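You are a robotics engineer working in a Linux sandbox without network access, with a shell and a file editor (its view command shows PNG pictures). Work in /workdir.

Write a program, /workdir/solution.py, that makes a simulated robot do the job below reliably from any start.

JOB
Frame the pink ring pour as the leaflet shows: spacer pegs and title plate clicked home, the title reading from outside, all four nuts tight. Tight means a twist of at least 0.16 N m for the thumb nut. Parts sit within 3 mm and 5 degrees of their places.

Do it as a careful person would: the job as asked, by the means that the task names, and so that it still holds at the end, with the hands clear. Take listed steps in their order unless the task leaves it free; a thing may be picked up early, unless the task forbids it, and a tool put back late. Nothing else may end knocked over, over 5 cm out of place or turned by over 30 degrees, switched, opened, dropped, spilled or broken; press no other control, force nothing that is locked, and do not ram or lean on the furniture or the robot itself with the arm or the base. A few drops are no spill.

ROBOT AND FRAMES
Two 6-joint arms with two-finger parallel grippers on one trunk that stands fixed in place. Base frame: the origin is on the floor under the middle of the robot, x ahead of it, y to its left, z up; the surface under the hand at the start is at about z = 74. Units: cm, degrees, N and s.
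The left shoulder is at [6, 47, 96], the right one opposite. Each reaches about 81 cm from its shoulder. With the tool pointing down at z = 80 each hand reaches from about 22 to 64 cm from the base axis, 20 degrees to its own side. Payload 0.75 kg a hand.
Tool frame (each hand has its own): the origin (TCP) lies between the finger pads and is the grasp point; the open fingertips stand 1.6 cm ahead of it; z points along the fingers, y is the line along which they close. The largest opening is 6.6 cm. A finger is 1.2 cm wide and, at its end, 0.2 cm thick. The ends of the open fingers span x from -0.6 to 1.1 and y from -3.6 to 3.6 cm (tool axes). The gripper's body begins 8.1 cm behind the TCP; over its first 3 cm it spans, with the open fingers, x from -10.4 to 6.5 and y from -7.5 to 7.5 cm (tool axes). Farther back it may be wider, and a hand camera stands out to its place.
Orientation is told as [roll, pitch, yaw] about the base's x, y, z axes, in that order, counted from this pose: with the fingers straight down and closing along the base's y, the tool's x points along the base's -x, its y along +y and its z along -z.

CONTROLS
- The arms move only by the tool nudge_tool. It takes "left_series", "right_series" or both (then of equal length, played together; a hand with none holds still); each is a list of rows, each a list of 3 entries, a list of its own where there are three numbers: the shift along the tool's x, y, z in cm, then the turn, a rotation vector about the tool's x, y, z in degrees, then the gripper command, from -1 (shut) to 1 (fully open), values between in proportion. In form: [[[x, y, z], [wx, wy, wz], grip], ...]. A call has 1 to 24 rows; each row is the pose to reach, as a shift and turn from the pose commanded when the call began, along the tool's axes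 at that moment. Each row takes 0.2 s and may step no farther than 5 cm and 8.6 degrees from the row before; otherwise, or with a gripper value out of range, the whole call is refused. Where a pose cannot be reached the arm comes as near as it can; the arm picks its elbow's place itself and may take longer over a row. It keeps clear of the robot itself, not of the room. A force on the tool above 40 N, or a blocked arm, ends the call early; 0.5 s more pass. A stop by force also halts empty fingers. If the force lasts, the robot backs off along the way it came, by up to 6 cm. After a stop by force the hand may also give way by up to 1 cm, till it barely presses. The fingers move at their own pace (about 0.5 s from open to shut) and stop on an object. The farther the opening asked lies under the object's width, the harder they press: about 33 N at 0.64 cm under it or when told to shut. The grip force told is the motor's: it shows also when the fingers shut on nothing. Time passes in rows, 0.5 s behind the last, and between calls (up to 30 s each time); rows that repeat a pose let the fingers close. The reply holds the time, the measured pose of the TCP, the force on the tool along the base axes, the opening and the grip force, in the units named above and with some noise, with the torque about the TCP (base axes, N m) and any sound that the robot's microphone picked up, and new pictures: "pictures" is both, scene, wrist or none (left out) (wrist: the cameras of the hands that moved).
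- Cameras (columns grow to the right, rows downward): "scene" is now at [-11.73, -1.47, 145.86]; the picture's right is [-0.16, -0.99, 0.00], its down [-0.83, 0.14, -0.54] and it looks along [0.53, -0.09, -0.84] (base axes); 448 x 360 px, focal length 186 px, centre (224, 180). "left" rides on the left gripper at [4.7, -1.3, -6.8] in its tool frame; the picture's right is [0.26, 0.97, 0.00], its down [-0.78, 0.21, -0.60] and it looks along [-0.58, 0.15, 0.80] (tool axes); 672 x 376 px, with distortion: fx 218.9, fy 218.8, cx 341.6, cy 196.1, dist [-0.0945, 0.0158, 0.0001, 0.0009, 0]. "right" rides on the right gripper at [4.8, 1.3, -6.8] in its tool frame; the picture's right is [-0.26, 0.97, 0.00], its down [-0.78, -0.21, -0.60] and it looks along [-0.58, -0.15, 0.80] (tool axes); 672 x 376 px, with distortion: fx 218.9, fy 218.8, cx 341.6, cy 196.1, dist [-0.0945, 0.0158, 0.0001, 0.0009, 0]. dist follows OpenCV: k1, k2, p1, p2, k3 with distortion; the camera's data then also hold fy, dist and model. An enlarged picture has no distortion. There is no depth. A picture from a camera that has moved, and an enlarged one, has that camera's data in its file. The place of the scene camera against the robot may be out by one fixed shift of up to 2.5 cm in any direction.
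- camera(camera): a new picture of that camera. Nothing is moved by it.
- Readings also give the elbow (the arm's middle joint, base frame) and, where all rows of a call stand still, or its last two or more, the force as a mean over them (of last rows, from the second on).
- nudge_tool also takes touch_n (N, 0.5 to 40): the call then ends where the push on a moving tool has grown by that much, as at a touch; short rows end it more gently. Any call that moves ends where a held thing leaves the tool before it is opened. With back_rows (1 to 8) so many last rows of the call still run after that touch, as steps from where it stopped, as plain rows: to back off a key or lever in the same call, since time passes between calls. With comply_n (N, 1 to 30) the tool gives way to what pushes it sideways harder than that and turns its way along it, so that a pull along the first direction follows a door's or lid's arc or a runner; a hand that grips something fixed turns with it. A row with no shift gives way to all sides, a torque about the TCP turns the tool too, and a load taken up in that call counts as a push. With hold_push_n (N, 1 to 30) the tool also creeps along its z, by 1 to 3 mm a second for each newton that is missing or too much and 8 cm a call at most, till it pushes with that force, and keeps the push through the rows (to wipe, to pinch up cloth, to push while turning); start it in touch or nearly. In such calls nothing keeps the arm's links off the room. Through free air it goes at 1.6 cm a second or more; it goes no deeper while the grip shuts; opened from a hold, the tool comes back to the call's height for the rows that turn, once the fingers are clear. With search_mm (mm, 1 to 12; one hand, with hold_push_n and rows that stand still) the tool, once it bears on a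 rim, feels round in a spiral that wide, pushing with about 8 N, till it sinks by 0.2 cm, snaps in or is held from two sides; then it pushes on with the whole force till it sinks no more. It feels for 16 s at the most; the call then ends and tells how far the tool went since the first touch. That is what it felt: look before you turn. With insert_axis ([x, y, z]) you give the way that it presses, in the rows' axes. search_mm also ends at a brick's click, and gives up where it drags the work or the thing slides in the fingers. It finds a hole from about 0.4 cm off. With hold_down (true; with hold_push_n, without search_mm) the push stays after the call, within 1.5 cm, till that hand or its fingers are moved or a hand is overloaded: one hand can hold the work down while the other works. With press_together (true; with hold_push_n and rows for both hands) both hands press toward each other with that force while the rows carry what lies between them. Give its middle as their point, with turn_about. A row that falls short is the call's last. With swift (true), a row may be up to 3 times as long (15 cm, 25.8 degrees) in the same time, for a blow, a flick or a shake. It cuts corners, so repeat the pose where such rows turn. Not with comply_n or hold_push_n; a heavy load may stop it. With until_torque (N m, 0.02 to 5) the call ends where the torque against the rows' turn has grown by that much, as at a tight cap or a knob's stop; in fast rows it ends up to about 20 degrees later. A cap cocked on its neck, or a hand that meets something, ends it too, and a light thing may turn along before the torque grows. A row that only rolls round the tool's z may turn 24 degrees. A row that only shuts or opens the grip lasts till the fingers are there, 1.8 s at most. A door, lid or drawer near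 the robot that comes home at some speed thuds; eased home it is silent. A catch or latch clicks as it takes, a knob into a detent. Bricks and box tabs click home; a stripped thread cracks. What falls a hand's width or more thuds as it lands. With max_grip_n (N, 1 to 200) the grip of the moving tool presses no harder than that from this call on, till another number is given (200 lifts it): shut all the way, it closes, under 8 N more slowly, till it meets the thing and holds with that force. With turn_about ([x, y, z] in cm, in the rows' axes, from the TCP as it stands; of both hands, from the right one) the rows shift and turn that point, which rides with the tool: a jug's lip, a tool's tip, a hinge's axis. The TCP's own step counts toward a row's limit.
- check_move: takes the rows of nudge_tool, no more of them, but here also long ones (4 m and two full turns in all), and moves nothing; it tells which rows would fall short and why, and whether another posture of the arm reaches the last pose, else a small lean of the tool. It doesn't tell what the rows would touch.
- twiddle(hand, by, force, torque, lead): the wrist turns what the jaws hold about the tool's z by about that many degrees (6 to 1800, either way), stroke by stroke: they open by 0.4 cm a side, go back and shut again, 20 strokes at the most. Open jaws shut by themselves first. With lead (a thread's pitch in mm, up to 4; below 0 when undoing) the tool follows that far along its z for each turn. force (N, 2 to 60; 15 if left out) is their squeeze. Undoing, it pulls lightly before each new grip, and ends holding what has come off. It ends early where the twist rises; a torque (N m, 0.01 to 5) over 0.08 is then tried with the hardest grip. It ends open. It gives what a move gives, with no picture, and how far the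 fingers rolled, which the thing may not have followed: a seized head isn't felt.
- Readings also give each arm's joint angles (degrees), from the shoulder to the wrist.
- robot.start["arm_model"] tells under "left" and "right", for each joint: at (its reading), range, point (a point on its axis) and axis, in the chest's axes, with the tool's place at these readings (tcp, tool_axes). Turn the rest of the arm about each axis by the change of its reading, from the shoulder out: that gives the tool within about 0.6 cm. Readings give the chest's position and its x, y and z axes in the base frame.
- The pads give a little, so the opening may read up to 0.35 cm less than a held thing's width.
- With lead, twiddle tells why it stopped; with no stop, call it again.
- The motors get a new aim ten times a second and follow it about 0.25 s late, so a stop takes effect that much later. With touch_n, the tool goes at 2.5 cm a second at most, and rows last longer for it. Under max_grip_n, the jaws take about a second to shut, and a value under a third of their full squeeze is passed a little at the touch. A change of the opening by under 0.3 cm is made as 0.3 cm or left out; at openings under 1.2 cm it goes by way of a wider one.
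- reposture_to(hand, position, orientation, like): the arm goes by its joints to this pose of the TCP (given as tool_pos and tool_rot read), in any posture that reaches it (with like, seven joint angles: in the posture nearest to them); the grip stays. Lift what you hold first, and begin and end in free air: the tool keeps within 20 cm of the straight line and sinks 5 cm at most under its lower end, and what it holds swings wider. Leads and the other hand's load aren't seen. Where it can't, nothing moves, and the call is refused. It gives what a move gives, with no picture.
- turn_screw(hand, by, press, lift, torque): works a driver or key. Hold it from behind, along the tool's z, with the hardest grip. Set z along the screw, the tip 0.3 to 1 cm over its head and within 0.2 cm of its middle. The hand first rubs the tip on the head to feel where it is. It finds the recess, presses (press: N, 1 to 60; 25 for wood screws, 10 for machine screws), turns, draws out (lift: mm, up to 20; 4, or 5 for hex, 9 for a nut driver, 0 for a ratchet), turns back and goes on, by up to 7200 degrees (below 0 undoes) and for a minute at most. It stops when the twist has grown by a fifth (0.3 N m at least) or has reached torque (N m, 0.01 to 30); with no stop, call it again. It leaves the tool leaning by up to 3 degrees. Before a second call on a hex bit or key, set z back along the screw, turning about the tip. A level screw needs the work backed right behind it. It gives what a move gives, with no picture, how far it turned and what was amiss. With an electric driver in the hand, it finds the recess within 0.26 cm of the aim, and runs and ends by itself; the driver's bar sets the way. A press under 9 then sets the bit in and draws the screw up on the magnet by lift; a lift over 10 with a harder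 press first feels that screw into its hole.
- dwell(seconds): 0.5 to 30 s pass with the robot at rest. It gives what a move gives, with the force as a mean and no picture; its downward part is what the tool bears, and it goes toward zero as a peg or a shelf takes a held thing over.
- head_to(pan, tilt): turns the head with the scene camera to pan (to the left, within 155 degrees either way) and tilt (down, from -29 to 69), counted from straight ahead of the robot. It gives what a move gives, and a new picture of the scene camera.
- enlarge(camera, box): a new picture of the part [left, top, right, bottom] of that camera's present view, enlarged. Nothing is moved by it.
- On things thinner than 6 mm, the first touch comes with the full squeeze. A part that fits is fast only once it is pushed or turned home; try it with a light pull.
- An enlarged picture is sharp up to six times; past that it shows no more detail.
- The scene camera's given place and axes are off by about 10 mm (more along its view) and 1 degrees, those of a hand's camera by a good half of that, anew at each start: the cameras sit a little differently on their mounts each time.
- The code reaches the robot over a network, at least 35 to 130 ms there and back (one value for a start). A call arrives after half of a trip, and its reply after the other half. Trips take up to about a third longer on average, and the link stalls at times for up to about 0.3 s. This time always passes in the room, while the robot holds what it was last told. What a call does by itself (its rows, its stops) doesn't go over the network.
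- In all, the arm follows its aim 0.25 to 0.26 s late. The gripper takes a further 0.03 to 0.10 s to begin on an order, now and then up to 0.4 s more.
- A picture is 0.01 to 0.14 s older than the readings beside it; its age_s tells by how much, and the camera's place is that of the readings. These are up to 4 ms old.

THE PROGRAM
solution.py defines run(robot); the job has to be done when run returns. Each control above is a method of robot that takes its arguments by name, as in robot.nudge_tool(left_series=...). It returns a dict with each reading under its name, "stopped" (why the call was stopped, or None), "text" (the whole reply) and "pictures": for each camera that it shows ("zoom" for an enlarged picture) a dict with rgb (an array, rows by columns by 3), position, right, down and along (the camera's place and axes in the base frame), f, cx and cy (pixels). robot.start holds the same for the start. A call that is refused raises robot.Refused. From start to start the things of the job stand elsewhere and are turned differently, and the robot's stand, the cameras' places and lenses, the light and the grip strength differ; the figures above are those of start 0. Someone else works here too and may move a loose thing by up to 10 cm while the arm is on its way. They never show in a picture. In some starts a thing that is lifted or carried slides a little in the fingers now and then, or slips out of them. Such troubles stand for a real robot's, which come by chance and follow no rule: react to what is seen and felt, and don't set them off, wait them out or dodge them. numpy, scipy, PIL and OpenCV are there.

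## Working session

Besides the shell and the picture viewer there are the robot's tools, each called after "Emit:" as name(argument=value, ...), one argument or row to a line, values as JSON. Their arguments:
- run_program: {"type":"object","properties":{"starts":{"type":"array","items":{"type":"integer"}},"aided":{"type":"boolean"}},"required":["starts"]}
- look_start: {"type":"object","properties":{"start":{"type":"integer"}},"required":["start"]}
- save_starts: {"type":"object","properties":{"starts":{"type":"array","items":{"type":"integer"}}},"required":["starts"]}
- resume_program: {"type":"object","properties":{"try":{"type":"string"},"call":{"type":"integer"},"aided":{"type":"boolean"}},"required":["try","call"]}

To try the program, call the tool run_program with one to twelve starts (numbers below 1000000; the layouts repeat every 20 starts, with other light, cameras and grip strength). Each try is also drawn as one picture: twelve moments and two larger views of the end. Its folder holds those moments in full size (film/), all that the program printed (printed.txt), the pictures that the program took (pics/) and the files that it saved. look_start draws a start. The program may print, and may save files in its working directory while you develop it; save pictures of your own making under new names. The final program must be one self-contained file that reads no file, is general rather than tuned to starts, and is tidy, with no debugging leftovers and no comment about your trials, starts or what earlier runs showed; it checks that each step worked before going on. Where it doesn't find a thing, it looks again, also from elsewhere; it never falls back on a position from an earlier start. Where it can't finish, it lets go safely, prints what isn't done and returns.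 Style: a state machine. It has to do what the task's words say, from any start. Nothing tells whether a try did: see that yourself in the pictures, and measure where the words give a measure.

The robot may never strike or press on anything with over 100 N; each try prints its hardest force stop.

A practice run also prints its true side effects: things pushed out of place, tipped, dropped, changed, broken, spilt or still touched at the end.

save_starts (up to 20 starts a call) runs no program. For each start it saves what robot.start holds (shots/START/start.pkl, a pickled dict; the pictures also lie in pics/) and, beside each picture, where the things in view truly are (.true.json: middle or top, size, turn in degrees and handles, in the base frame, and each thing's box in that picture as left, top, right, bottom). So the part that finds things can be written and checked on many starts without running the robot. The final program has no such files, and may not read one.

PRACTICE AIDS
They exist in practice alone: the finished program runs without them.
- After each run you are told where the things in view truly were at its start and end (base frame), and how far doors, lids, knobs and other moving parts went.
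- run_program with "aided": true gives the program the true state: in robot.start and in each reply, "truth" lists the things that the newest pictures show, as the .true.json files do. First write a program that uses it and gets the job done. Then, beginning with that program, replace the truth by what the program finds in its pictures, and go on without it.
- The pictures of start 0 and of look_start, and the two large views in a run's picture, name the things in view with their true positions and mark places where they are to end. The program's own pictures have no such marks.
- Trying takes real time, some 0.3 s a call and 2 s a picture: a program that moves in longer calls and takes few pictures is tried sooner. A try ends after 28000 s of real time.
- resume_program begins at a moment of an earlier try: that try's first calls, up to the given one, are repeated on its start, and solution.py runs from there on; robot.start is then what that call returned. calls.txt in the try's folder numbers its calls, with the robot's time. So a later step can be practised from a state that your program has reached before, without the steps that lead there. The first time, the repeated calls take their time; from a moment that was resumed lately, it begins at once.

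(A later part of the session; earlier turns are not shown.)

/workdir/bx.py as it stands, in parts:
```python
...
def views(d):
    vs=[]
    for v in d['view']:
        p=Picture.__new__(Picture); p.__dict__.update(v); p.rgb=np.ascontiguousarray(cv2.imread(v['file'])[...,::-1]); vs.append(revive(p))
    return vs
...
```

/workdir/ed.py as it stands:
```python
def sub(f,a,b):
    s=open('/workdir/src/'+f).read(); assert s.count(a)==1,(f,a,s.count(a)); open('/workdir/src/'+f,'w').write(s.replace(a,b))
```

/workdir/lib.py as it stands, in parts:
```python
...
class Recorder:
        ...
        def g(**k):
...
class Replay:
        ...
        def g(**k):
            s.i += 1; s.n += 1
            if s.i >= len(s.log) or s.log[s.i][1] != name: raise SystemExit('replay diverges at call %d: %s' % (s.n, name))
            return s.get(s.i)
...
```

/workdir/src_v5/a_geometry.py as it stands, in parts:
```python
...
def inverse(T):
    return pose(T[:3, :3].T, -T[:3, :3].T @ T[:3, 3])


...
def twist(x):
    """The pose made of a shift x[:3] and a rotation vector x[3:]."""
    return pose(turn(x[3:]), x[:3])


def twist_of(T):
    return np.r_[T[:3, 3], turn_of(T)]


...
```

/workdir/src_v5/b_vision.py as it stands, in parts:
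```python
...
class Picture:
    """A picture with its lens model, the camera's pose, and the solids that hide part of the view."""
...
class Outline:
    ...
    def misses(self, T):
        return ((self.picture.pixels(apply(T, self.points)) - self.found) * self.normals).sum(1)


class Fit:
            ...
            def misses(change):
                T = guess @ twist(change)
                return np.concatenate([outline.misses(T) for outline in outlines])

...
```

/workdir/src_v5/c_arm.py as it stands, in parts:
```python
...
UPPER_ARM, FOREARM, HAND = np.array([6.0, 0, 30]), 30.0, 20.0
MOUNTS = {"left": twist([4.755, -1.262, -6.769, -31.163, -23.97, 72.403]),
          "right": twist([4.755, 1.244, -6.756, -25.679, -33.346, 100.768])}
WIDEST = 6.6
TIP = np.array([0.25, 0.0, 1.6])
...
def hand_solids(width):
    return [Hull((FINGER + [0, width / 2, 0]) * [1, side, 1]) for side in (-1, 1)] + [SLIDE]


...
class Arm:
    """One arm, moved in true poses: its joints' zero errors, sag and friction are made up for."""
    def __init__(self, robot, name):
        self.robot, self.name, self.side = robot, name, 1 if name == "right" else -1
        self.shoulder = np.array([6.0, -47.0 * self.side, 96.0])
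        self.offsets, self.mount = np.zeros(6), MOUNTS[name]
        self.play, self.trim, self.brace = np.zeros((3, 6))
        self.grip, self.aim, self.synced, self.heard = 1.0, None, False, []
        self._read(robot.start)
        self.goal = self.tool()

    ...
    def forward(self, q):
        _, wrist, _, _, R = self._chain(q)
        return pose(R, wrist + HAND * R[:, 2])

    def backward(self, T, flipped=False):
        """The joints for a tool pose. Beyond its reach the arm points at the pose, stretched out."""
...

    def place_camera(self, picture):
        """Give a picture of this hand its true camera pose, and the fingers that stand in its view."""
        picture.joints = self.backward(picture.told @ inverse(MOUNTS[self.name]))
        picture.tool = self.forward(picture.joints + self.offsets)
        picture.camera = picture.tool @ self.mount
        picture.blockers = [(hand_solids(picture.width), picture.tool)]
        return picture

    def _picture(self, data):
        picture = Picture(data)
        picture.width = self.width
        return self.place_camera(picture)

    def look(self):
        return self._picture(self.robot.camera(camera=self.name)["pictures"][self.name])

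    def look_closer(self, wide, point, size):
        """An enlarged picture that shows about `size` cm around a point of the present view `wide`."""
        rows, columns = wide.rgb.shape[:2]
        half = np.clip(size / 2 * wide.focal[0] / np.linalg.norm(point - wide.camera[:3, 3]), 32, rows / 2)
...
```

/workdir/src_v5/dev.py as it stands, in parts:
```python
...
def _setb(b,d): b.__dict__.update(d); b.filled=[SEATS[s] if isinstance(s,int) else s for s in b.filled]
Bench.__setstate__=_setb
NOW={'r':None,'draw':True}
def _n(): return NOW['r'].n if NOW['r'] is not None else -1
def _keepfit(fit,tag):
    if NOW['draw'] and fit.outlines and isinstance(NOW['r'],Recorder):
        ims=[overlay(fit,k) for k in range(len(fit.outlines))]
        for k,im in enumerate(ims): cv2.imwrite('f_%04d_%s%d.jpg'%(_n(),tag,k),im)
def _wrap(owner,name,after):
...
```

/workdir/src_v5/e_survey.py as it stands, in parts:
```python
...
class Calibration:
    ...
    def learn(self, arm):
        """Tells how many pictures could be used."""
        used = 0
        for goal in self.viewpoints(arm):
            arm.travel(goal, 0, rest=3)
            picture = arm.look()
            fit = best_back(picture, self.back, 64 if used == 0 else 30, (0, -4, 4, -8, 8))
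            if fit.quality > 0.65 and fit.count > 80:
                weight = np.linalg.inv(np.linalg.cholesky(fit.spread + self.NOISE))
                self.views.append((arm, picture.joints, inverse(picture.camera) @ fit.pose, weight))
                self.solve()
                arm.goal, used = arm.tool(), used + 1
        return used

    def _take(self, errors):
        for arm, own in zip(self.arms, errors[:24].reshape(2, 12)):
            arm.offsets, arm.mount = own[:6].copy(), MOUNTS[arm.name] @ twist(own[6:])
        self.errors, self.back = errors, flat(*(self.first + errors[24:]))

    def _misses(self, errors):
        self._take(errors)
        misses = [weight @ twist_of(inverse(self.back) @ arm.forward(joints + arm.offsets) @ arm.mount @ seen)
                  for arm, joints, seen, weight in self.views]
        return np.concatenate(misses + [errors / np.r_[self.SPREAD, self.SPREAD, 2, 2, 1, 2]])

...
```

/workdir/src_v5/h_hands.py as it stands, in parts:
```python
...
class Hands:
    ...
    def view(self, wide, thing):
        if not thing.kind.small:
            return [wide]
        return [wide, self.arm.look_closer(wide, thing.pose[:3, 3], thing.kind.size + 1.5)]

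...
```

```bash
cd /workdir; cat twin.py; cat sm.sh seg.sh sb.sh; cat pp.py
```

```text
"""Kinematic stand-in for the robot, with perfect vision: checks the logic only."""
import lib, sys, io, contextlib, pickle, collections
from lib import *
NOW['draw']=False
class Twin:
    class Refused(Exception): pass
    def __init__(s,start):
        s.start=pickle.load(open('shots/%d/start.pkl'%start,'rb')); s.n=0; s.t=0; s.job=None
        s.T={a:pose(Rotation.from_euler('xyz',s.start[a+'_tool_rot'],degrees=True).as_matrix()@TOOL_DOWN,s.start[a+'_tool_pos']) for a in('left','right')}
        s.w={'left':6.6,'right':6.6}; s.pics=s.start['pictures']; s.worst=99; s.turned=0
    def reply(s,**k):
        s.n+=1; r={'text':'heard: snap','stopped':None}
        for a in s.job.arms:
            q=a.backward(s.T[a.name]); T=a.forward(q+a._sag(q)-FRICTION*a.play-a.brace)
            r[a.name+'_tool_pos']=T[:3,3]; r[a.name+'_tool_rot']=Rotation.from_matrix(T[:3,:3]@TOOL_DOWN).as_euler('xyz',degrees=True)
            r[a.name+'_width']=s.w[a.name]; r[a.name+'_contact_force']=[0,0,0]
        r.update(k); return r
    def nudge_tool(s,until_torque=None,**k):
        (key,rows),=k.items(); a=key[:-7]; assert 1<=len(rows)<=24
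        last=np.eye(4); arm=s.job.arms[a=='right']; stopped=None
        for i,(p,w,g) in enumerate(rows):
            D=twist(np.r_[p,w]); d=twist_of(inverse(last)@D); last=D
            assert np.linalg.norm(d[:3])<=5 and (np.linalg.norm(d[3:])<=8.6 or np.linalg.norm(d[:5])<1e-6 and abs(d[5])<=24),d
            q=arm.backward(s.T[a]@D); m=min((q-LIMITS[:,0]).min(),(LIMITS[:,1]-q).min())
            if m<s.worst: s.worst=m; s.where=(s.job.state_name,a,q.round())
            if until_torque:
                s.turned+=d[5]
                if s.turned>2000+20*(until_torque>0.15): stopped='torque'; s.turned*=until_torque<0.15; break
        s.T[a]=s.T[a]@D; s.t+=0.2*(i+1)+0.65
        if stopped: q=arm.backward(s.T[a]); s.T[a]=arm.forward(q)
        s.w[a]=max((g+1)*3.3,1.75 if s.job.state_name=='take_painting' or s.job.hands.thing else 0)
        return s.reply(stopped=stopped)
    def reposture_to(s,hand,position,orientation,like):
        s.T[hand]=pose(Rotation.from_euler('xyz',orientation,degrees=True).as_matrix()@TOOL_DOWN,position); s.t+=1.2; return s.reply()
    def camera(s,camera):
        p=dict(s.pics[camera]); r=s.reply(); s.t+=.2
        if camera!='scene':
            C=pose(Rotation.from_euler('xyz',r[camera+'_tool_rot'],degrees=True).as_matrix()@TOOL_DOWN,r[camera+'_tool_pos'])@MOUNTS[camera]
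            p.update(position=C[:3,3],right=C[:3,0],down=C[:3,1],along=C[:3,2])
        return dict(r,pictures={camera:p,'zoom':p})
    def enlarge(s,camera,box): return s.camera(camera)
class FakeFit:
    def __init__(s,pictures,shape,guess,*a,**k): s.pose,s.quality,s.count,s.outlines=guess,0.9,500,[]
lib.Fit=FakeFit; lib.slide_to_edges=lambda p,s,g,*a,**k:g; lib.examine=lambda t,*a,**k:FakeFit(0,0,t.pose); lib.checkpoint=lambda job,tag:print('==',job.robot.n,'%.0f'%job.robot.t,tag)
Hands.shut_on=lambda h,w,n:(h.arm.open_to(0),h.arm.robot.w.__setitem__(h.arm.name,w))
Bench.survey=lambda b:None; Bench._find_board=lambda b:None
_measure=Fitter.measure
def measure(f,seat,wide):
    T=_measure(f,seat,wide); return shift(z=0.55*(seat.kind is NUTS and not f.fast))@T
Fitter.measure=measure
def build(start):
    r=Twin(start); job=r.job=Job(r); job.state_name='x'
    ts=json.load(open('shots/%d/pics/000_scene.true.json'%start))['things']; by=lambda n:[t for t in ts if t['name']==n]
    fb=by('frame back')[0]; back=flat(*fb['centre'][:2],75.7,wrap(fb['yaw']+90,90)); job.overview.wide=Picture(r.start['pictures']['scene'])
    b=job.bench=Bench(job.overview,back,back); wb=by('framing work board')[0]; b.board=flat(*wb['centre'][:2],74.6,wrap(wb['yaw']+90,90))@shift(1.75)
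    for t in ts:
        x,y,_=t['centre']; lo,hi=t['foot_top_z']; n=t['name']
        if n=='spacer peg': b.loose.append(Thing(PEGS,flat(x,y,hi-1.1)))
        if n=='thumb nut': b.loose.append(Thing(NUTS,flat(x,y,hi)))
        if n=='title plate': b.loose.append(Thing(PLATES,flat(x,y,lo+1.1,t['yaw']+90)))
        if n=='pink ring pour': b.loose.append(Thing(PAINTINGS,flat(x,y,lo,wrap(t['yaw']+90,90))))
        if 'rail' in n: b.loose.append(Thing(DRILLED_RAILS if 'dri' in n else UPPER_RAILS if t['tilt']>90 else LOWER_RAILS,flat(x,y,lo,t['yaw'])))
    job.hands=Hands(job.arms,b); job.turner,job.fitter=Turner(job.hands),Fitter(job.hands)
    for a in job.arms: a.resync(); a.park()
    return r,job
if __name__=='__main__':
    for start in map(int,sys.argv[1:]):
        r,job=build(start); t=time.process_time(); NOW['stop']=lambda j,n:j.setbacks>5 or j.steps>200
        with open('v/twin%d.txt'%start,'w') as f, contextlib.redirect_stdout(f):
            try: job.run(job.choose)
            except Stop: pass
        L=open('v/twin%d.txt'%start).read().split('\n'); c=collections.Counter(l.split()[3] for l in L if l.startswith('=='))
        print(start,'filled',len(job.bench.filled),'setb',job.setbacks,'t %.0f calls %d cpu %.0f'%(r.t,r.n,time.process_time()-t),'skew',job.fitter.skew,'worst %.1f'%r.worst,r.where,{k:c[k] for k in('relay','turn_frame','make_room','take','fasten')},[l for l in L if l and not l.startswith((' ','=='))][:4],flush=True)
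#!/bin/bash
# sm.sh folder : short story of a run
grep "^== .*\(take\|stand_up\|search\|relay\|make_room\)\|examine\|^[a-z_]*: \|DROP\|measured" runs/$1/out.txt | sed 's/(was.*//; s/  examine [a-z]* [a-z]* / /; s/  measured #[0-9]* [a-z]* [a-z]* /M/; s/^== #[0-9]* [0-9]*s //; s/  */ /g' | cut -c1-100 | tr '\n' '|' | cut -c1-${2:-2500}; echo
#!/bin/bash
# seg.sh folder n0 n1 : part of a log
awk -v a=$2 -v b=$3 '/^== #/{n=substr($2,2)+0} n>=a&&n<=b' runs/$1/out.txt | cut -c1-${4:-190}
#!/bin/bash
# sb.sh run : list the setbacks
for d in runs/$1_start*; do echo "--- $d"; awk '/^== /{s=$2" "$3} /^[a-zA-Z_]+: |^Not done|^END|^stopped|Error/{print "   ",s,$0}' $d/out.txt | cut -c1-170; done
"""pp.py cols scale folder:n[:cam] ... : show the pictures of some calls"""
from lib import *
import functools
@functools.lru_cache(None)
def rp(f): return Replay('runs/'+f)
def pic(folder,n):
    r=rp(folder); i=[e[0] for e in r.log].index(n); ps=r.get(i)['pictures']; im=list(ps.values())[0]['rgb'][...,::-1].copy()
    cv2.putText(im,'%s #%d'%(folder[4:],n),(4,14),0,0.5,(0,255,255),1); return im
if __name__=='__main__':
    ims=[]; 
    for a in sys.argv[3:]:
        f,ns=a.split(':'); ims+=[pic(f,int(n)) for n in ns.split(',')]
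    ims=[cv2.resize(i,None,fx=376/i.shape[0],fy=376/i.shape[0],interpolation=cv2.INTER_AREA)[:,:672] for i in ims]
    sheet(ims,int(sys.argv[1]),sc=float(sys.argv[2]))
```

```bash
cd /workdir; cat an39.py; python3 an39.py 048 2>&1 | head -40
```

```text
from an12 import *
def tool(e,name): return pose(Rotation.from_euler("xyz", e[name + "_tool_rot"], degrees=True).as_matrix() @ TOOL_DOWN, e[name+'_tool_pos'])
def told(p):
    U,_,V=np.linalg.svd(np.stack([p["right"],p["down"],p["along"]],1)); return pose(U@V,p['position'])
np.set_printoptions(precision=3)
for f in ('035_start34','035_start29','048_start41','048_start78','048_start49','048_start54','036_start36'):
    log=pickle.load(open('runs/'+f+'/log.pkl','rb'))
    for n in ('left','right'):
        e=log[0][3]; D=[]
        first=twist_of(inverse(MOUNTS[n])@inverse(tool(e,n))@told(e['pictures'][n]))
        for _,name,k,x in log[1:]:
            if n+'_tool_pos' in x: e=x
            if name=='camera' and k['camera']==n: D.append(twist_of(inverse(MOUNTS[n])@inverse(tool(e,n))@told(x['pictures'][n])))
        D=np.array(D); print(f,n,first,'\n   med9',np.median(D[:9],0),'all',np.median(D,0),'sd',D.std(0))
035_start34 left [-0.015 -0.263  0.006  0.101  0.042  0.093] 
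   med9 [ 0.005 -0.264  0.003  0.041  0.007  0.022] all [ 0.005 -0.256 -0.002  0.054 -0.006  0.026] sd [0.019 0.017 0.013 0.038 0.048 0.041]
035_start34 right [-0.005 -0.004 -0.004  0.091 -0.006  0.058] 
   med9 [ 0.013  0.005 -0.018  0.013 -0.036  0.041] all [ 0.008  0.003 -0.007 -0.019  0.024  0.006] sd [0.023 0.021 0.019 0.074 0.087 0.12 ]
035_start29 left [-0.013  0.021  0.002 -0.162  0.051  0.095] 
   med9 [-0.008  0.01  -0.001  0.007  0.032  0.106] all [-0.007  0.01  -0.    -0.01   0.043  0.083] sd [0.016 0.014 0.014 0.087 0.072 0.061]
035_start29 right [-0.023  0.01   0.006 -0.074  0.123  0.075] 
   med9 [-0.004  0.006 -0.018 -0.133  0.012  0.061] all [ 0.011 -0.001 -0.01  -0.04   0.038 -0.015] sd [0.021 0.016 0.017 0.097 0.063 0.151]
048_start41 left [ 0.011 -0.099 -0.018 -0.013 -0.004 -0.04 ] 
   med9 [ 0.002 -0.055 -0.015  0.024 -0.012 -0.042] all [ 0.002 -0.067 -0.003  0.016 -0.012 -0.035] sd [0.019 0.019 0.018 0.051 0.085 0.077]
048_start41 right [-0.003 -0.009  0.006 -0.027 -0.053 -0.031] 
   med9 [ 0.036 -0.01  -0.016  0.034  0.006  0.006] all [ 0.012  0.005 -0.005  0.004  0.038 -0.032] sd [0.028 0.025 0.023 0.054 0.111 0.11 ]
048_start78 left [ 0.02   0.026  0.803  0.033 -0.047  0.104] 
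   med9 [ 0.012 -0.005  0.808  0.035 -0.035  0.059] all [ 0.012 -0.005  0.81   0.032 -0.036  0.068] sd [0.013 0.013 0.013 0.038 0.03  0.019]
048_start78 right [ 0.025 -0.005 -0.021  0.021 -0.045  0.047] 
   med9 [-0.001 -0.028 -0.007 -0.032 -0.041  0.061] all [-0.001 -0.028 -0.007 -0.032 -0.041  0.061] sd [0.024 0.02  0.015 0.019 0.045 0.024]
048_start49 left [ 0.011  0.021 -0.019  0.031 -0.018  0.013] 
   med9 [ 0.007  0.002  0.008 -0.026 -0.031  0.029] all [ 0.009  0.003  0.002 -0.003 -0.022  0.011] sd [0.02  0.018 0.018 0.031 0.042 0.026]
048_start49 right [ 0.061 -0.043 -0.015 -0.078 -0.025 -0.059] 
   med9 [ 0.015 -0.006 -0.008 -0.011 -0.019 -0.007] all [ 0.018  0.     0.002  0.007 -0.009 -0.03 ] sd [0.036 0.022 0.019 0.044 0.114 0.115]
048_start54 left [-0.01   0.01  -0.012  0.061 -0.09   0.004] 
   med9 [ 0.007  0.017  0.003 -0.043 -0.083 -0.021] all [ 0.009  0.007 -0.003 -0.035 -0.102  0.012] sd [0.016 0.02  0.017 0.098 0.058 0.057]
048_start54 right [ 0.038 -0.041  0.015 -0.081 -0.174 -0.052] 
   med9 [ 0.02  -0.    -0.002  0.079 -0.088 -0.001] all [ 0.008  0.006 -0.007  0.026 -0.03  -0.022] sd [0.029 0.019 0.016 0.081 0.15  0.061]
036_start36 left [ 0.002  0.039  0.04   0.087 -0.03   0.11 ] 
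   med9 [-0.002  0.008  0.015  0.048 -0.039  0.071] all [-0.005  0.003  0.011  0.048 -0.036  0.054] sd [0.015 0.014 0.017 0.023 0.037 0.046]
036_start36 right [-0.011  0.037  0.052 -0.005 -0.023  0.07 ] 
   med9 [-0.011  0.002  0.004 -0.007 -0.044  0.058] all [ 0.005 -0.006 -0.004 -0.015 -0.     0.034] sd [0.023 0.023 0.022 0.049 0.049 0.09 ]
```

```bash
cd /workdir; ./seg.sh 048_start46 240 330 200 | head -90
```

```text
== #254 394s insert
  watch #257 True [51.62 -7.62 75.88  0.    0.  ] 0.1s
  locate #257 [51.69 -7.49 75.88  0.2   0.29] d [ 0.08  0.13 -0.01  0.24 -0.16  0.2 ]
  held #257 True [ -1.23  -0.75   6.73 -90.39 -12.98 -12.02] w 1.73
    bring #258 h 3.68 -> 3.21 F [ 5.7 -5.1 -4.8]
  lineup 1.07 #268 tip [51.67 -2.88 82.1 ] miss [-0.02  0.07  0.01] rot [-0.42  0.8   0.03] F [-4.6  2.7  1.6] w 1.73
    bring #269 h 0.00 -> 0.42 F [-5.3  4.   3.7]
== #279 426s verify
  watch #284 True [51.61 -7.61 75.88  0.05  0.  ] 0.1s
  locate #284 [51.63 -7.55 75.88  0.05  0.11] d [ 0.02  0.06 -0.   -0.11 -0.02  0.  ]
  examine picture #284 q 0.97 [51.71 -8.38 77.23 -0.04  6.17] (was [51.63 -7.55 76.68  0.05  0.11]) 0.6s
  measured #284 picture [ 0.08 -0.84  0.55 -0.1   6.28] fast False
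== #284 440s fasten
== #293 456s verify
  watch #296 True [51.73 -7.39 75.88  0.05  0.  ] 0.1s
  locate #296 [51.78 -7.35 75.87  0.02  0.1 ] d [ 0.05  0.04 -0.02 -0.08 -0.05 -0.03]
  examine picture #296 q 0.98 [51.98 -7.9  77.25 -0.73  6.6 ] (was [51.78 -7.35 76.67  0.02  0.1 ]) 0.3s
  measured #296 picture [ 0.2  -0.55  0.58 -0.75  6.68] fast False
== #296 459s fasten
== #305 475s verify
  watch #308 True [51.84 -7.24 75.88  0.41  0.  ] 0.1s
  locate #308 [51.86 -7.19 75.87  0.43  0.11] d [ 0.02  0.05 -0.01 -0.11 -0.01  0.02]
  examine picture #308 q 0.98 [52.03 -7.68 77.56  0.05  2.29] (was [51.86 -7.19 76.67  0.43  0.11]) 0.7s
  measured #308 picture [ 0.17 -0.49  0.88 -0.37  2.4 ] fast False
== #308 478s fasten
== #316 492s verify
  watch #319 True [51.85 -7.23 75.88  0.42  0.  ] 0.1s
  locate #319 [51.87 -7.18 75.9   0.42  0.08] d [ 0.02  0.06  0.02 -0.06 -0.04 -0.  ]
  examine picture #319 q 0.98 [52.06 -7.69 77.29  0.07  6.38] (was [51.87 -7.18 76.7   0.42  0.08]) 0.3s
  measured #319 picture [ 0.19 -0.52  0.59 -0.35  6.44] fast False
== #319 495s fasten
== #327 510s verify
  watch #330 True [52.06 -6.9  75.88  0.33  0.  ] 0.1s
  locate #330 [52.08 -6.84 75.89  0.3   0.13] d [ 0.02  0.06  0.01 -0.12 -0.05 -0.03]
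  examine picture #330 q 0.97 [52.27 -7.36 77.28 -0.33  6.51] (was [52.08 -6.84 76.69  0.3   0.13]) 0.2s
  measured #330 picture [ 0.19 -0.52  0.58 -0.63  6.62] fast False
== #330 512s fasten
```

```bash
cd /workdir; python3 - <<'E'
from ed import sub
sub('c_arm.py','''MOUNTS = {"left": twist([4.755, -1.262, -6.769, -31.163, -23.97, 72.403]),
          "right": twist([4.755, 1.244, -6.756, -25.679, -33.346, 100.768])}
''','')
sub('c_arm.py','''        self.offsets, self.mount = np.zeros(6), MOUNTS[name]
''','''        self.offsets, self.camera_error = np.zeros(6), np.eye(4)
        self.mounts = []  # the camera's pose in the tool, as told by each picture and the reading before it
''')
sub('c_arm.py','''    def place_camera(self, picture):
        """Give a picture of this hand its true camera pose, and the fingers that stand in its view."""
        picture.joints = self.backward(picture.told @ inverse(MOUNTS[self.name]))
        picture.tool = self.forward(picture.joints + self.offsets)
        picture.camera = picture.tool @ self.mount
        picture.blockers = [(hand_solids(picture.width), picture.tool)]
        return picture

    def _picture(self, data):
        picture = Picture(data)
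        picture.width = self.width
        return self.place_camera(picture)
''','''    def _picture(self, data):
        """A picture of this hand, with its true camera pose and the fingers that stand in its view."""
        picture = Picture(data)
        self.mounts.append(twist_of(inverse(self.forward(self.joints)) @ picture.told))
        picture.mount = twist(np.median(self.mounts, 0))
        picture.joints = self.backward(picture.told @ inverse(picture.mount))
        picture.tool = self.forward(picture.joints + self.offsets)
        picture.camera = picture.tool @ picture.mount @ self.camera_error
        picture.blockers = [(hand_solids(self.width), picture.tool)]
        return picture
''')
sub('e_survey.py','''                self.views.append((arm, picture.joints, inverse(picture.camera) @ fit.pose, weight))
''','''                self.views.append((arm, picture.joints, picture.mount, inverse(picture.camera) @ fit.pose, weight))
''')
sub('e_survey.py','''arm.offsets, arm.mount = own[:6].copy(), MOUNTS[arm.name] @ twist(own[6:])''','''arm.offsets, arm.camera_error = own[:6].copy(), twist(own[6:])''')
sub('e_survey.py','''        misses = [weight @ twist_of(inverse(self.back) @ arm.forward(joints + arm.offsets) @ arm.mount @ seen)
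                  for arm, joints, seen, weight in self.views]
''','''        misses = []
        for arm, joints, mount, seen, weight in self.views:
            camera = arm.forward(joints + arm.offsets) @ mount @ arm.camera_error
            misses.append(weight @ twist_of(inverse(self.back) @ camera @ seen))
''')
sub('dev.py','''Bench.__setstate__=_setb
''','''Bench.__setstate__=_setb
MOUNTS = {"left": twist([4.755, -1.262, -6.769, -31.163, -23.97, 72.403]), "right": twist([4.755, 1.244, -6.756, -25.679, -33.346, 100.768])}
def _seta(a,d):
    a.__dict__.update(d)
    if 'mounts' not in d: a.mounts=[twist_of(MOUNTS[a.name])]*30; a.camera_error=inverse(MOUNTS[a.name])@a.mount
Arm.__setstate__=_seta
''')
E
./mk.sh x1.py; cat an12.py; python3 pp.py 2 1 048_start46:256,283,295,307
```

```text
from lib import *
def at(folder,ck):
    r=Replay('runs/'+folder); n,t,job=pickle.load(open(sorted(glob.glob('runs/%s/ck_%04d_*.pkl'%(folder,ck)))[-1],'rb'))
    attach(job,r); r.seek(n); NOW['r']=r; return r,job
if __name__=='__main__':
  for ck in (334,383,496):
    r,job=at('034_start0',ck); h,b=job.hands,job.bench
    target,view=h.hover(job.place,5.1)
    r.i-=1; r.n-=1; head=b.overhead(h.arm,[h.thing.solid()])[0]
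    others=[h.thing.solid()]
    print('rail rel',twist_of(inverse(target)@h.thing.pose))
    for name,pic in (('wrist',view[0]),('head',head)):
        for tag,shape,rest in (('slab+studs',SLAB+STUDS,[(b.frame()[9:],b.back)]),('painting',[s.placed(PAINTING_SEAT.pose) for s in PAINTING],[]),('all',b.frame(),[])):
            f=Fit([pic],shape,b.seen_back,(1,1,.02,.1,.1,2),others=others+rest)
            print(name,tag,'%.2f'%f.quality,f.count,twist_of(inverse(b.seen_back)@f.pose),np.sqrt(np.diag(f.spread)))
        f=Fit([pic],LOWER_RAIL,h.thing.pose,(1,1,.3,1,1,2))
        print(name,'rail','%.2f'%f.quality,f.count,twist_of(inverse(h.thing.pose)@f.pose),np.sqrt(np.diag(f.spread)))
    if ck==334: sheet([drawn(view[0],[(b.frame(),b.seen_back)],2),drawn(head,[(b.frame(),b.seen_back),h.thing.solid()],2)],1)
```

View /workdir/v/a.png

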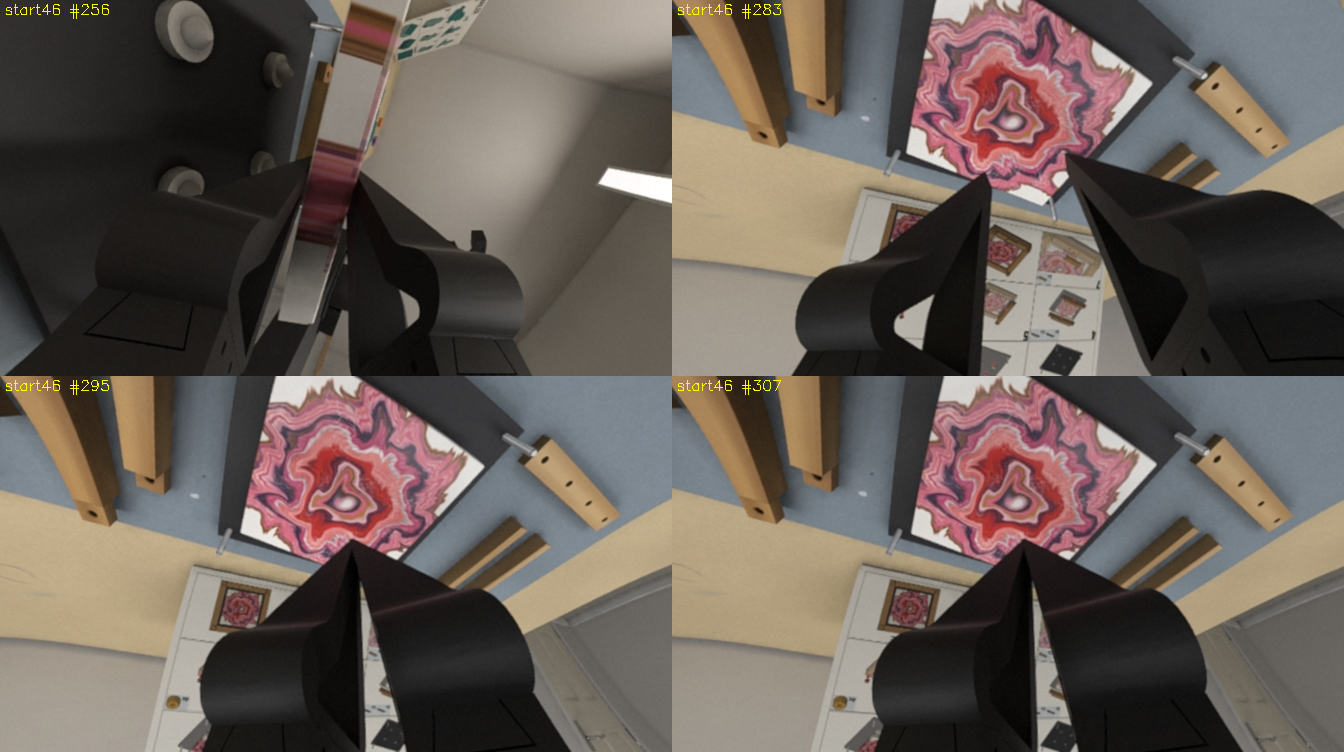

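```bash
cd /workdir; cat > an40.py <<'E'
from an12 import *
import re
for d in sorted(glob.glob('runs/03[56]_start*')+glob.glob('runs/048_start*')):
    L=open(d+'/out.txt').read().split('\n')
    try: i=next(k for k,l in enumerate(L) if l.startswith('== ') and l.endswith('take_painting'))
    except StopIteration: continue
    seg=L[i:i+25]; g=lambda key:next((l for l in seg if key in l),'')
    v=lambda l,k=0:np.array(re.findall(r'\[(.*?)\]',l)[k].split(),float)
    try:
        br=g('h 0.00'); print(d[5:].ljust(12),'held',v(g('held')),'low %s'%br.split('->')[1].split()[0],'end',v(g('measured')), 'backz %.2f'%v(g('locate'))[2],'d',v(g('locate'),1)[:3])
    except Exception as e: print(d,e)
E
python3 an40.py; cat an35.py; python3 an35.py 048_start46 254 257 280 left
```

```text
035_start20  held [ -0.99  -0.81   6.54 -90.54 -11.73 -11.86] low 0.09 end [-0.03 -0.01 -0.01  0.05  0.12] backz 75.71 d [0.07 0.03 0.06]
035_start21  held [  0.26  -0.81   6.38 -90.72   0.59   0.51] low 0.12 end [ 0.04  0.02  0.   -0.28  0.76] backz 75.81 d [-0.04  0.    0.01]
035_start22  held [  0.12  -0.86   6.5  -91.14  -0.48   0.43] low 0.04 end [-0.01 -0.01 -0.04  0.51  0.46] backz 75.71 d [-0.01 -0.04 -0.05]
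035_start24  held [ -1.23  -0.8    6.53 -90.62 -12.56 -11.17] low 0.09 end [-0.01  0.01  0.05  0.52  0.47] backz 75.94 d [0.01 0.03 0.15]
035_start25  held [  0.36  -0.86   6.33 -90.87   1.02   1.26] low 0.06 end [-0.01  0.05 -0.04  0.03  0.18] backz 75.77 d [0.04 0.01 0.  ]
035_start26  held [ -0.23  -0.76   6.27 -90.87  -7.09  -7.28] low 0.07 end [-0.05  0.05  0.06 -0.11  0.92] backz 75.86 d [0.06 0.03 0.05]
035_start29  held [ -0.2   -0.92   6.13 -90.44  -3.5   -4.49] low 0.12 end [ 0.03 -0.01 -0.05  0.49  0.3 ] backz 75.79 d [ 0.    0.06 -0.03]
035_start30  held [ -0.17  -0.91   6.3  -90.51  -3.05  -3.75] low 0.08 end [-0.02  0.02  0.04  0.6   0.61] backz 75.64 d [-0.09  0.04 -0.01]
035_start34  held [ -0.05  -0.97   6.57 -89.6    0.23   0.39] low 0.14 end [-0.01 -0.02  0.03  0.71  0.68] backz 75.77 d [0.04 0.04 0.07]
035_start35  held [ -0.06  -0.84   6.3  -90.52  -0.53  -0.27] low 0.08 end [-0.04 -0.    0.03  0.52  0.14] backz 75.72 d [ 0.05  0.02 -0.02]
035_start37  held [  0.04  -0.84   6.3  -90.7   -3.48  -3.24] low 0.07 end [-0.08 -0.01  0.02  0.48  0.48] backz 75.85 d [0.02 0.03 0.09]
036_start23  held [ -0.5   -0.75   6.76 -90.72  -5.16  -3.63] low 0.04 end [-0.07  0.    0.04  0.46  0.67] backz 75.70 d [ 0.07 -0.16  0.1 ]
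036_start27  held [ -0.38  -0.84   6.66 -91.11  -3.62  -4.33] low 0.05 end [-0.07  0.04 -0.05  0.13  0.48] backz 75.61 d [-0.03  0.11 -0.1 ]
036_start28  held [  0.07  -0.83   6.48 -90.74   0.24  -0.28] low 0.11 end [ 0.01 -0.01  0.03  0.55  0.83] backz 75.64 d [ 0.02 -0.04  0.08]
036_start31  held [  0.06  -0.9    6.41 -90.64  -0.3   -0.06] low 0.12 end [-0.    0.01 -0.01 -0.31  0.72] backz 75.77 d [ 0.03  0.04 -0.01]
036_start32  held [  0.17  -0.94   6.12 -90.7   -0.27  -0.19] low 0.14 end [-0.05  0.03 -0.01 -0.15  0.46] backz 75.85 d [0.01 0.01 0.1 ]
036_start33  held [ -0.33  -0.79   6.17 -90.85  -7.79  -7.61] low 0.11 end [ 0.04  0.06 -0.04  0.22  0.31] backz 75.93 d [0.14 0.06 0.06]
036_start36  held [  0.21  -0.85   6.25 -90.36  -0.05  -0.22] low 0.16 end [-0.04 -0.    0.07  0.66  0.32] backz 75.91 d [ 0.1  -0.07  0.07]
036_start39  held [  0.11  -0.79   6.77 -90.94  -0.19   0.13] low 0.20 end [-0.   -0.    0.07 -0.36  0.63] backz 75.82 d [0.06 0.02 0.01]
036_start42  held [ -0.1   -0.88   6.38 -90.94  -1.64  -1.17] low 0.06 end [-0.03  0.08  0.2  -0.14  2.25] backz 75.75 d [0.05 0.04 0.  ]
036_start45  held [  0.22  -0.84   6.42 -91.     0.36   0.47] low 0.31 end [-0.05  0.05 -0.   -0.21  0.48] backz 75.73 d [ 0.05 -0.02  0.01]
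036_start55  held [  0.27  -0.83   6.65 -90.76  -0.27   0.8 ] low 0.07 end [-0.02 -0.04  0.08  0.26  0.98] backz 75.81 d [ 0.04 -0.1   0.06]
036_start58  held [  0.13  -0.9    6.6  -90.98   0.03  -0.82] low 0.11 end [0.04 0.02 0.04 0.05 0.86] backz 75.58 d [-0.02 -0.07  0.01]
048_start40  held [ -1.07  -0.84   6.32 -90.52 -11.86 -11.38] low 0.20 end [ 0.05  0.07 -0.02 -0.08  0.28] backz 75.73 d [0.01 0.06 0.01]
048_start41  held [ -0.01  -0.77   6.69 -91.    -0.54   0.25] low 0.02 end [-0.03  0.01  0.05  0.79  0.32] backz 75.76 d [-0.06 -0.03  0.05]
048_start44  held [ -1.04  -0.84   6.2  -90.42 -12.1  -11.84] low 0.05 end [-0.06  0.03  0.02 -0.05  0.55] backz 75.88 d [0.02 0.03 0.07]
048_start46  held [ -1.23  -0.75   6.73 -90.39 -12.98 -12.02] low 0.42 end [ 0.08 -0.84  0.55 -0.1   6.28] backz 75.88 d [ 0.08  0.13 -0.01]
048_start48  held [  0.02  -0.84   6.35 -91.2    0.08   0.25] low 0.15 end [-0.03  0.01  0.07  0.65  0.38] backz 75.57 d [-0.    0.    0.04]
048_start49  held [  0.36  -0.84   6.56 -90.98  -0.05   1.16] low 0.10 end [-0.01  0.04 -0.02 -0.08  0.4 ] backz 75.75 d [ 0.04 -0.02 -0.04]
048_start50  held [ -0.79  -0.91   6.46 -90.76  -8.73  -7.71] low 0.22 end [ 0.01  0.05 -0.04  0.04  0.27] backz 75.66 d [-0.09  0.06 -0.07]
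048_start53  held [ -0.39  -0.82   6.22 -90.57  -8.21  -7.44] low 0.07 end [-0.05  0.06 -0.02 -0.03  0.26] backz 75.80 d [0.15 0.06 0.03]
048_start54  held [  0.04  -0.82   6.54 -91.49  -0.29   0.29] low 0.03 end [-0.02 -0.    0.02  0.9   0.06] backz 75.64 d [-0.01 -0.03 -0.01]
048_start57  held [ -0.13  -0.87   6.39 -90.65  -3.78  -3.  ] low 0.02 end [-0.04 -0.    0.1   0.82  0.43] backz 75.78 d [-0.   -0.02  0.01]
048_start65  held [  0.06  -0.92   6.44 -90.26  -0.43  -0.24] low -0.04 end [-0.   -0.    0.06  0.06  1.01] backz 75.70 d [-0.01 -0.11 -0.01]
from an12 import *
folder,ck,n0,n1=sys.argv[1],int(sys.argv[2]),int(sys.argv[3]),int(sys.argv[4])
r=Replay('runs/'+folder); job=pickle.load(open(sorted(glob.glob('runs/%s/ck_%04d_*.pkl'%(folder,ck)))[-1],'rb'))[2]
a=job.hands.arm if len(sys.argv)<6 else job.arms[sys.argv[5]=='right']
for n,name,k,e in r.log:
    if n0<=n<=n1 and a.name+'_width' in e:
        a._read(e); rows=k.get(a.name+'_series')
        print(n,name[:6],'%.1f'%e['time_s'],'q',a.joints,'tip',apply(a.tool(),TIP),'F',a.force,'T',np.array(e[a.name+'_torque']),'w',a.width,(len(rows),np.round(rows[-1][0],2),np.round(rows[-1][1],1)) if rows else '',a.stopped or '')
258 nudge_ 399.4 q [ 37.78  49.98  80.01 114.21  35.68 132.11] tip [51.34 -3.22 84.24] F [ 5.7 -5.1 -4.8] T [ 0.    0.05 -0.06] w 1.73 (4, array([ 0.34,  0.32, -0.74]), array([0.9, 1.4, 0.1])) 
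259 nudge_ 400.6 q [ 37.2   50.64  79.93 115.44  36.04 130.76] tip [51.88 -2.77 83.81] F [-4.7  3.   1.2] T [0.14 0.   0.07] w 1.73 (3, array([ 0.42, -2.16,  0.37]), array([ 0.6,  0.3, -0.7])) 
260 nudge_ 401.7 q [ 37.21  51.6   79.75 115.99  36.34 130.37] tip [51.79 -2.75 82.97] F [-6.4  4.6  2.6] T [0.15 0.02 0.12] w 1.73 (3, array([-0.2 , -0.62,  0.24]), array([-0.2, -0.4, -0.2])) 
261 nudge_ 402.9 q [ 37.19  51.98  79.61 115.41  36.97 130.33] tip [51.55 -2.82 82.69] F [-5.5  4.5  2.3] T [0.1  0.   0.06] w 1.73 (3, array([-0.11, -0.25,  0.1 ]), array([-0.1, -0.2,  0. ])) 
262 nudge_ 404.1 q [ 37.17  52.56  79.37 116.68  37.   129.84] tip [51.75 -2.8  82.38] F [-4.4  3.8  2.6] T [ 0.11  0.03 -0.05] w 1.73 (3, array([ 0.11, -0.3 ,  0.09]), array([ 0. ,  0.4, -0.3])) 
263 nudge_ 405.2 q [ 37.15  52.58  79.37 116.89  37.03 129.68] tip [51.79 -2.79 82.4 ] F [-2.9  1.6  2.1] T [ 0.11  0.03 -0.04] w 1.73 (3, array([-0.05,  0.05, -0.  ]), array([-0.1, -0.1,  0.1])) 
264 nudge_ 406.5 q [ 37.12  52.61  79.38 117.02  37.29 129.2 ] tip [51.77 -2.81 82.45] F [-2.2  0.8  2.1] T [0.16 0.03 0.04] w 1.73 (3, array([-0.08, -0.12,  0.04]), array([-0. , -0.2,  0.2])) 
265 nudge_ 407.7 q [ 37.14  53.04  79.24 117.19  37.26 128.6 ] tip [51.76 -2.8  82.07] F [-5.6  5.5  1.2] T [ 0.02 -0.01  0.  ] w 1.73 (3, array([-0.51, -0.08,  0.36]), array([ 0.1, -0.2,  0.3])) 
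266 nudge_ 408.8 q [ 37.15  53.03  79.19 117.43  37.31 128.79] tip [51.8  -2.83 82.16] F [-3.5  4.2  1.8] T [ 0.2  -0.1   0.01] w 1.73 (3, array([-0.06,  0.06, -0.  ]), array([-0.2, -0.2, -0.7])) 
267 nudge_ 410.0 q [ 37.2   53.    79.23 116.96  37.3  129.62] tip [51.67 -2.86 82.09] F [-1.8  2.6  0.8] T [ 0.16 -0.04  0.06] w 1.73 (3, array([-0.09, -0.  , -0.  ]), array([ 0. , -0.3,  0. ])) 
268 nudge_ 411.1 q [ 37.22  53.    79.19 116.95  37.27 129.65] tip [51.67 -2.88 82.1 ] F [-4.6  2.7  1.6] T [0.11 0.11 0.09] w 1.73 (3, array([ 0.06,  0.03, -0.  ]), array([-0.1,  0.2,  0.4])) 
269 nudge_ 412.9 q [ 37.23  54.2   78.46 117.56  37.87 128.63] tip [51.67 -3.01 81.45] F [-5.3  4.   3.7] T [ 0.05 -0.04  0.02] w 1.73 (6, array([-0.09, -1.  ,  0.33]), array([-0.,  0.,  0.])) 
270 nudge_ 414.9 q [ 37.03  55.25  78.54 120.05  39.33 125.56] tip [51.72 -2.9  80.95] F [ 1.2 -1.1  3.2] T [-0.2   0.02 -0.02] w 1.73 (7, array([ 0.28, -1.84, -0.33]), array([ 0.5,  0.3, -0.4])) 
271 nudge_ 416.4 q [ 37.05  55.26  78.56 119.98  39.28 125.38] tip [51.69 -2.9  80.9 ] F [-0.6  0.6 -0.2] T [-0.08 -0.05 -0.02] w 2.43 (2, array([0., 0., 0.]), array([0., 0., 0.])) 
272 nudge_ 417.4 q [ 37.05  55.23  78.58 119.92  39.3  125.53] tip [51.68 -2.9  80.92] F [-0.6  0.1 -0.1] T [ 0.08 -0.06  0.05] w 3.24 (2, array([0., 0., 0.]), array([0., 0., 0.])) 
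273 nudge_ 418.4 q [ 37.05  55.26  78.56 119.92  39.45 125.49] tip [51.65 -2.92 80.93] F [-0.3 -0.5 -0.3] T [ 0.1  -0.02  0.08] w 4.25 (2, array([0., 0., 0.]), array([0., 0., 0.])) 
274 nudge_ 419.6 q [ 37.08  55.22  78.59 119.85  39.34 125.56] tip [51.63 -2.93 80.92] F [-2.4  0.6  1.1] T [ 0.11 -0.01  0.1 ] w 5.45 (2, array([0., 0., 0.]), array([0., 0., 0.])) 
275 nudge_ 420.7 q [ 37.02  55.28  78.52 120.29  39.34 125.62] tip [51.78 -2.89 80.96] F [ 0.3 -0.7  0.7] T [-0.08  0.04 -0.01] w 6.61 (2, array([0., 0., 0.]), array([0., 0., 0.])) 
276 nudge_ 421.9 q [ 37.05  55.28  77.8  114.09  36.71 129.39] tip [51.53 -2.67 79.83] F [-1.2  0.4 -3.2] T [-0.05 -0.05 -0.06] w 6.61 (3, array([0.2 , 1.95, 0.14]), array([ 1.4, -0.6,  2.4])) 
277 nudge_ 423.0 q [ 36.8   53.91  78.77 110.14  34.38 131.92] tip [51.61 -1.93 79.64] F [ 6.  -5.1 -5.4] T [-0.05 -0.03 -0.04] w 6.61 (3, array([ 0.18, -0.94, -0.89]), array([ 3.5, -0. ,  0.3])) 
278 nudge_ 424.2 q [ 36.83  51.15  79.31  97.42  29.41 142.22] tip [51.68 -0.81 79.64] F [ 5.6 -4.9 -4.4] T [-0.04  0.02 -0.04] w 6.61 (3, array([-0.11, -0.26, -0.71]), array([ 6.8, -0.4,  1.9])) 
279 nudge_ 425.8 q [ 36.22  42.32  82.27  86.53  29.88 154.03] tip [51.44 -0.   86.05] F [ 5.4 -4.8 -3.9] T [ 0.   -0.03  0.04] w 6.61 (5, array([ 1.26,  4.81, -4.25]), array([ 0.1, -0.1, -0.1])) 
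280 nudge_ 431.1 q [ 14.02  -2.15 108.42  33.5   62.46  55.79] tip [40.8  27.21 99.73] F [ 5.7 -1.1  0. ] T [-0.05 -0.01  0.1 ] w 6.61 (24, array([ -2.18,  -2.72, -31.31]), array([  3.9, -34.2, 129.8])) 
```

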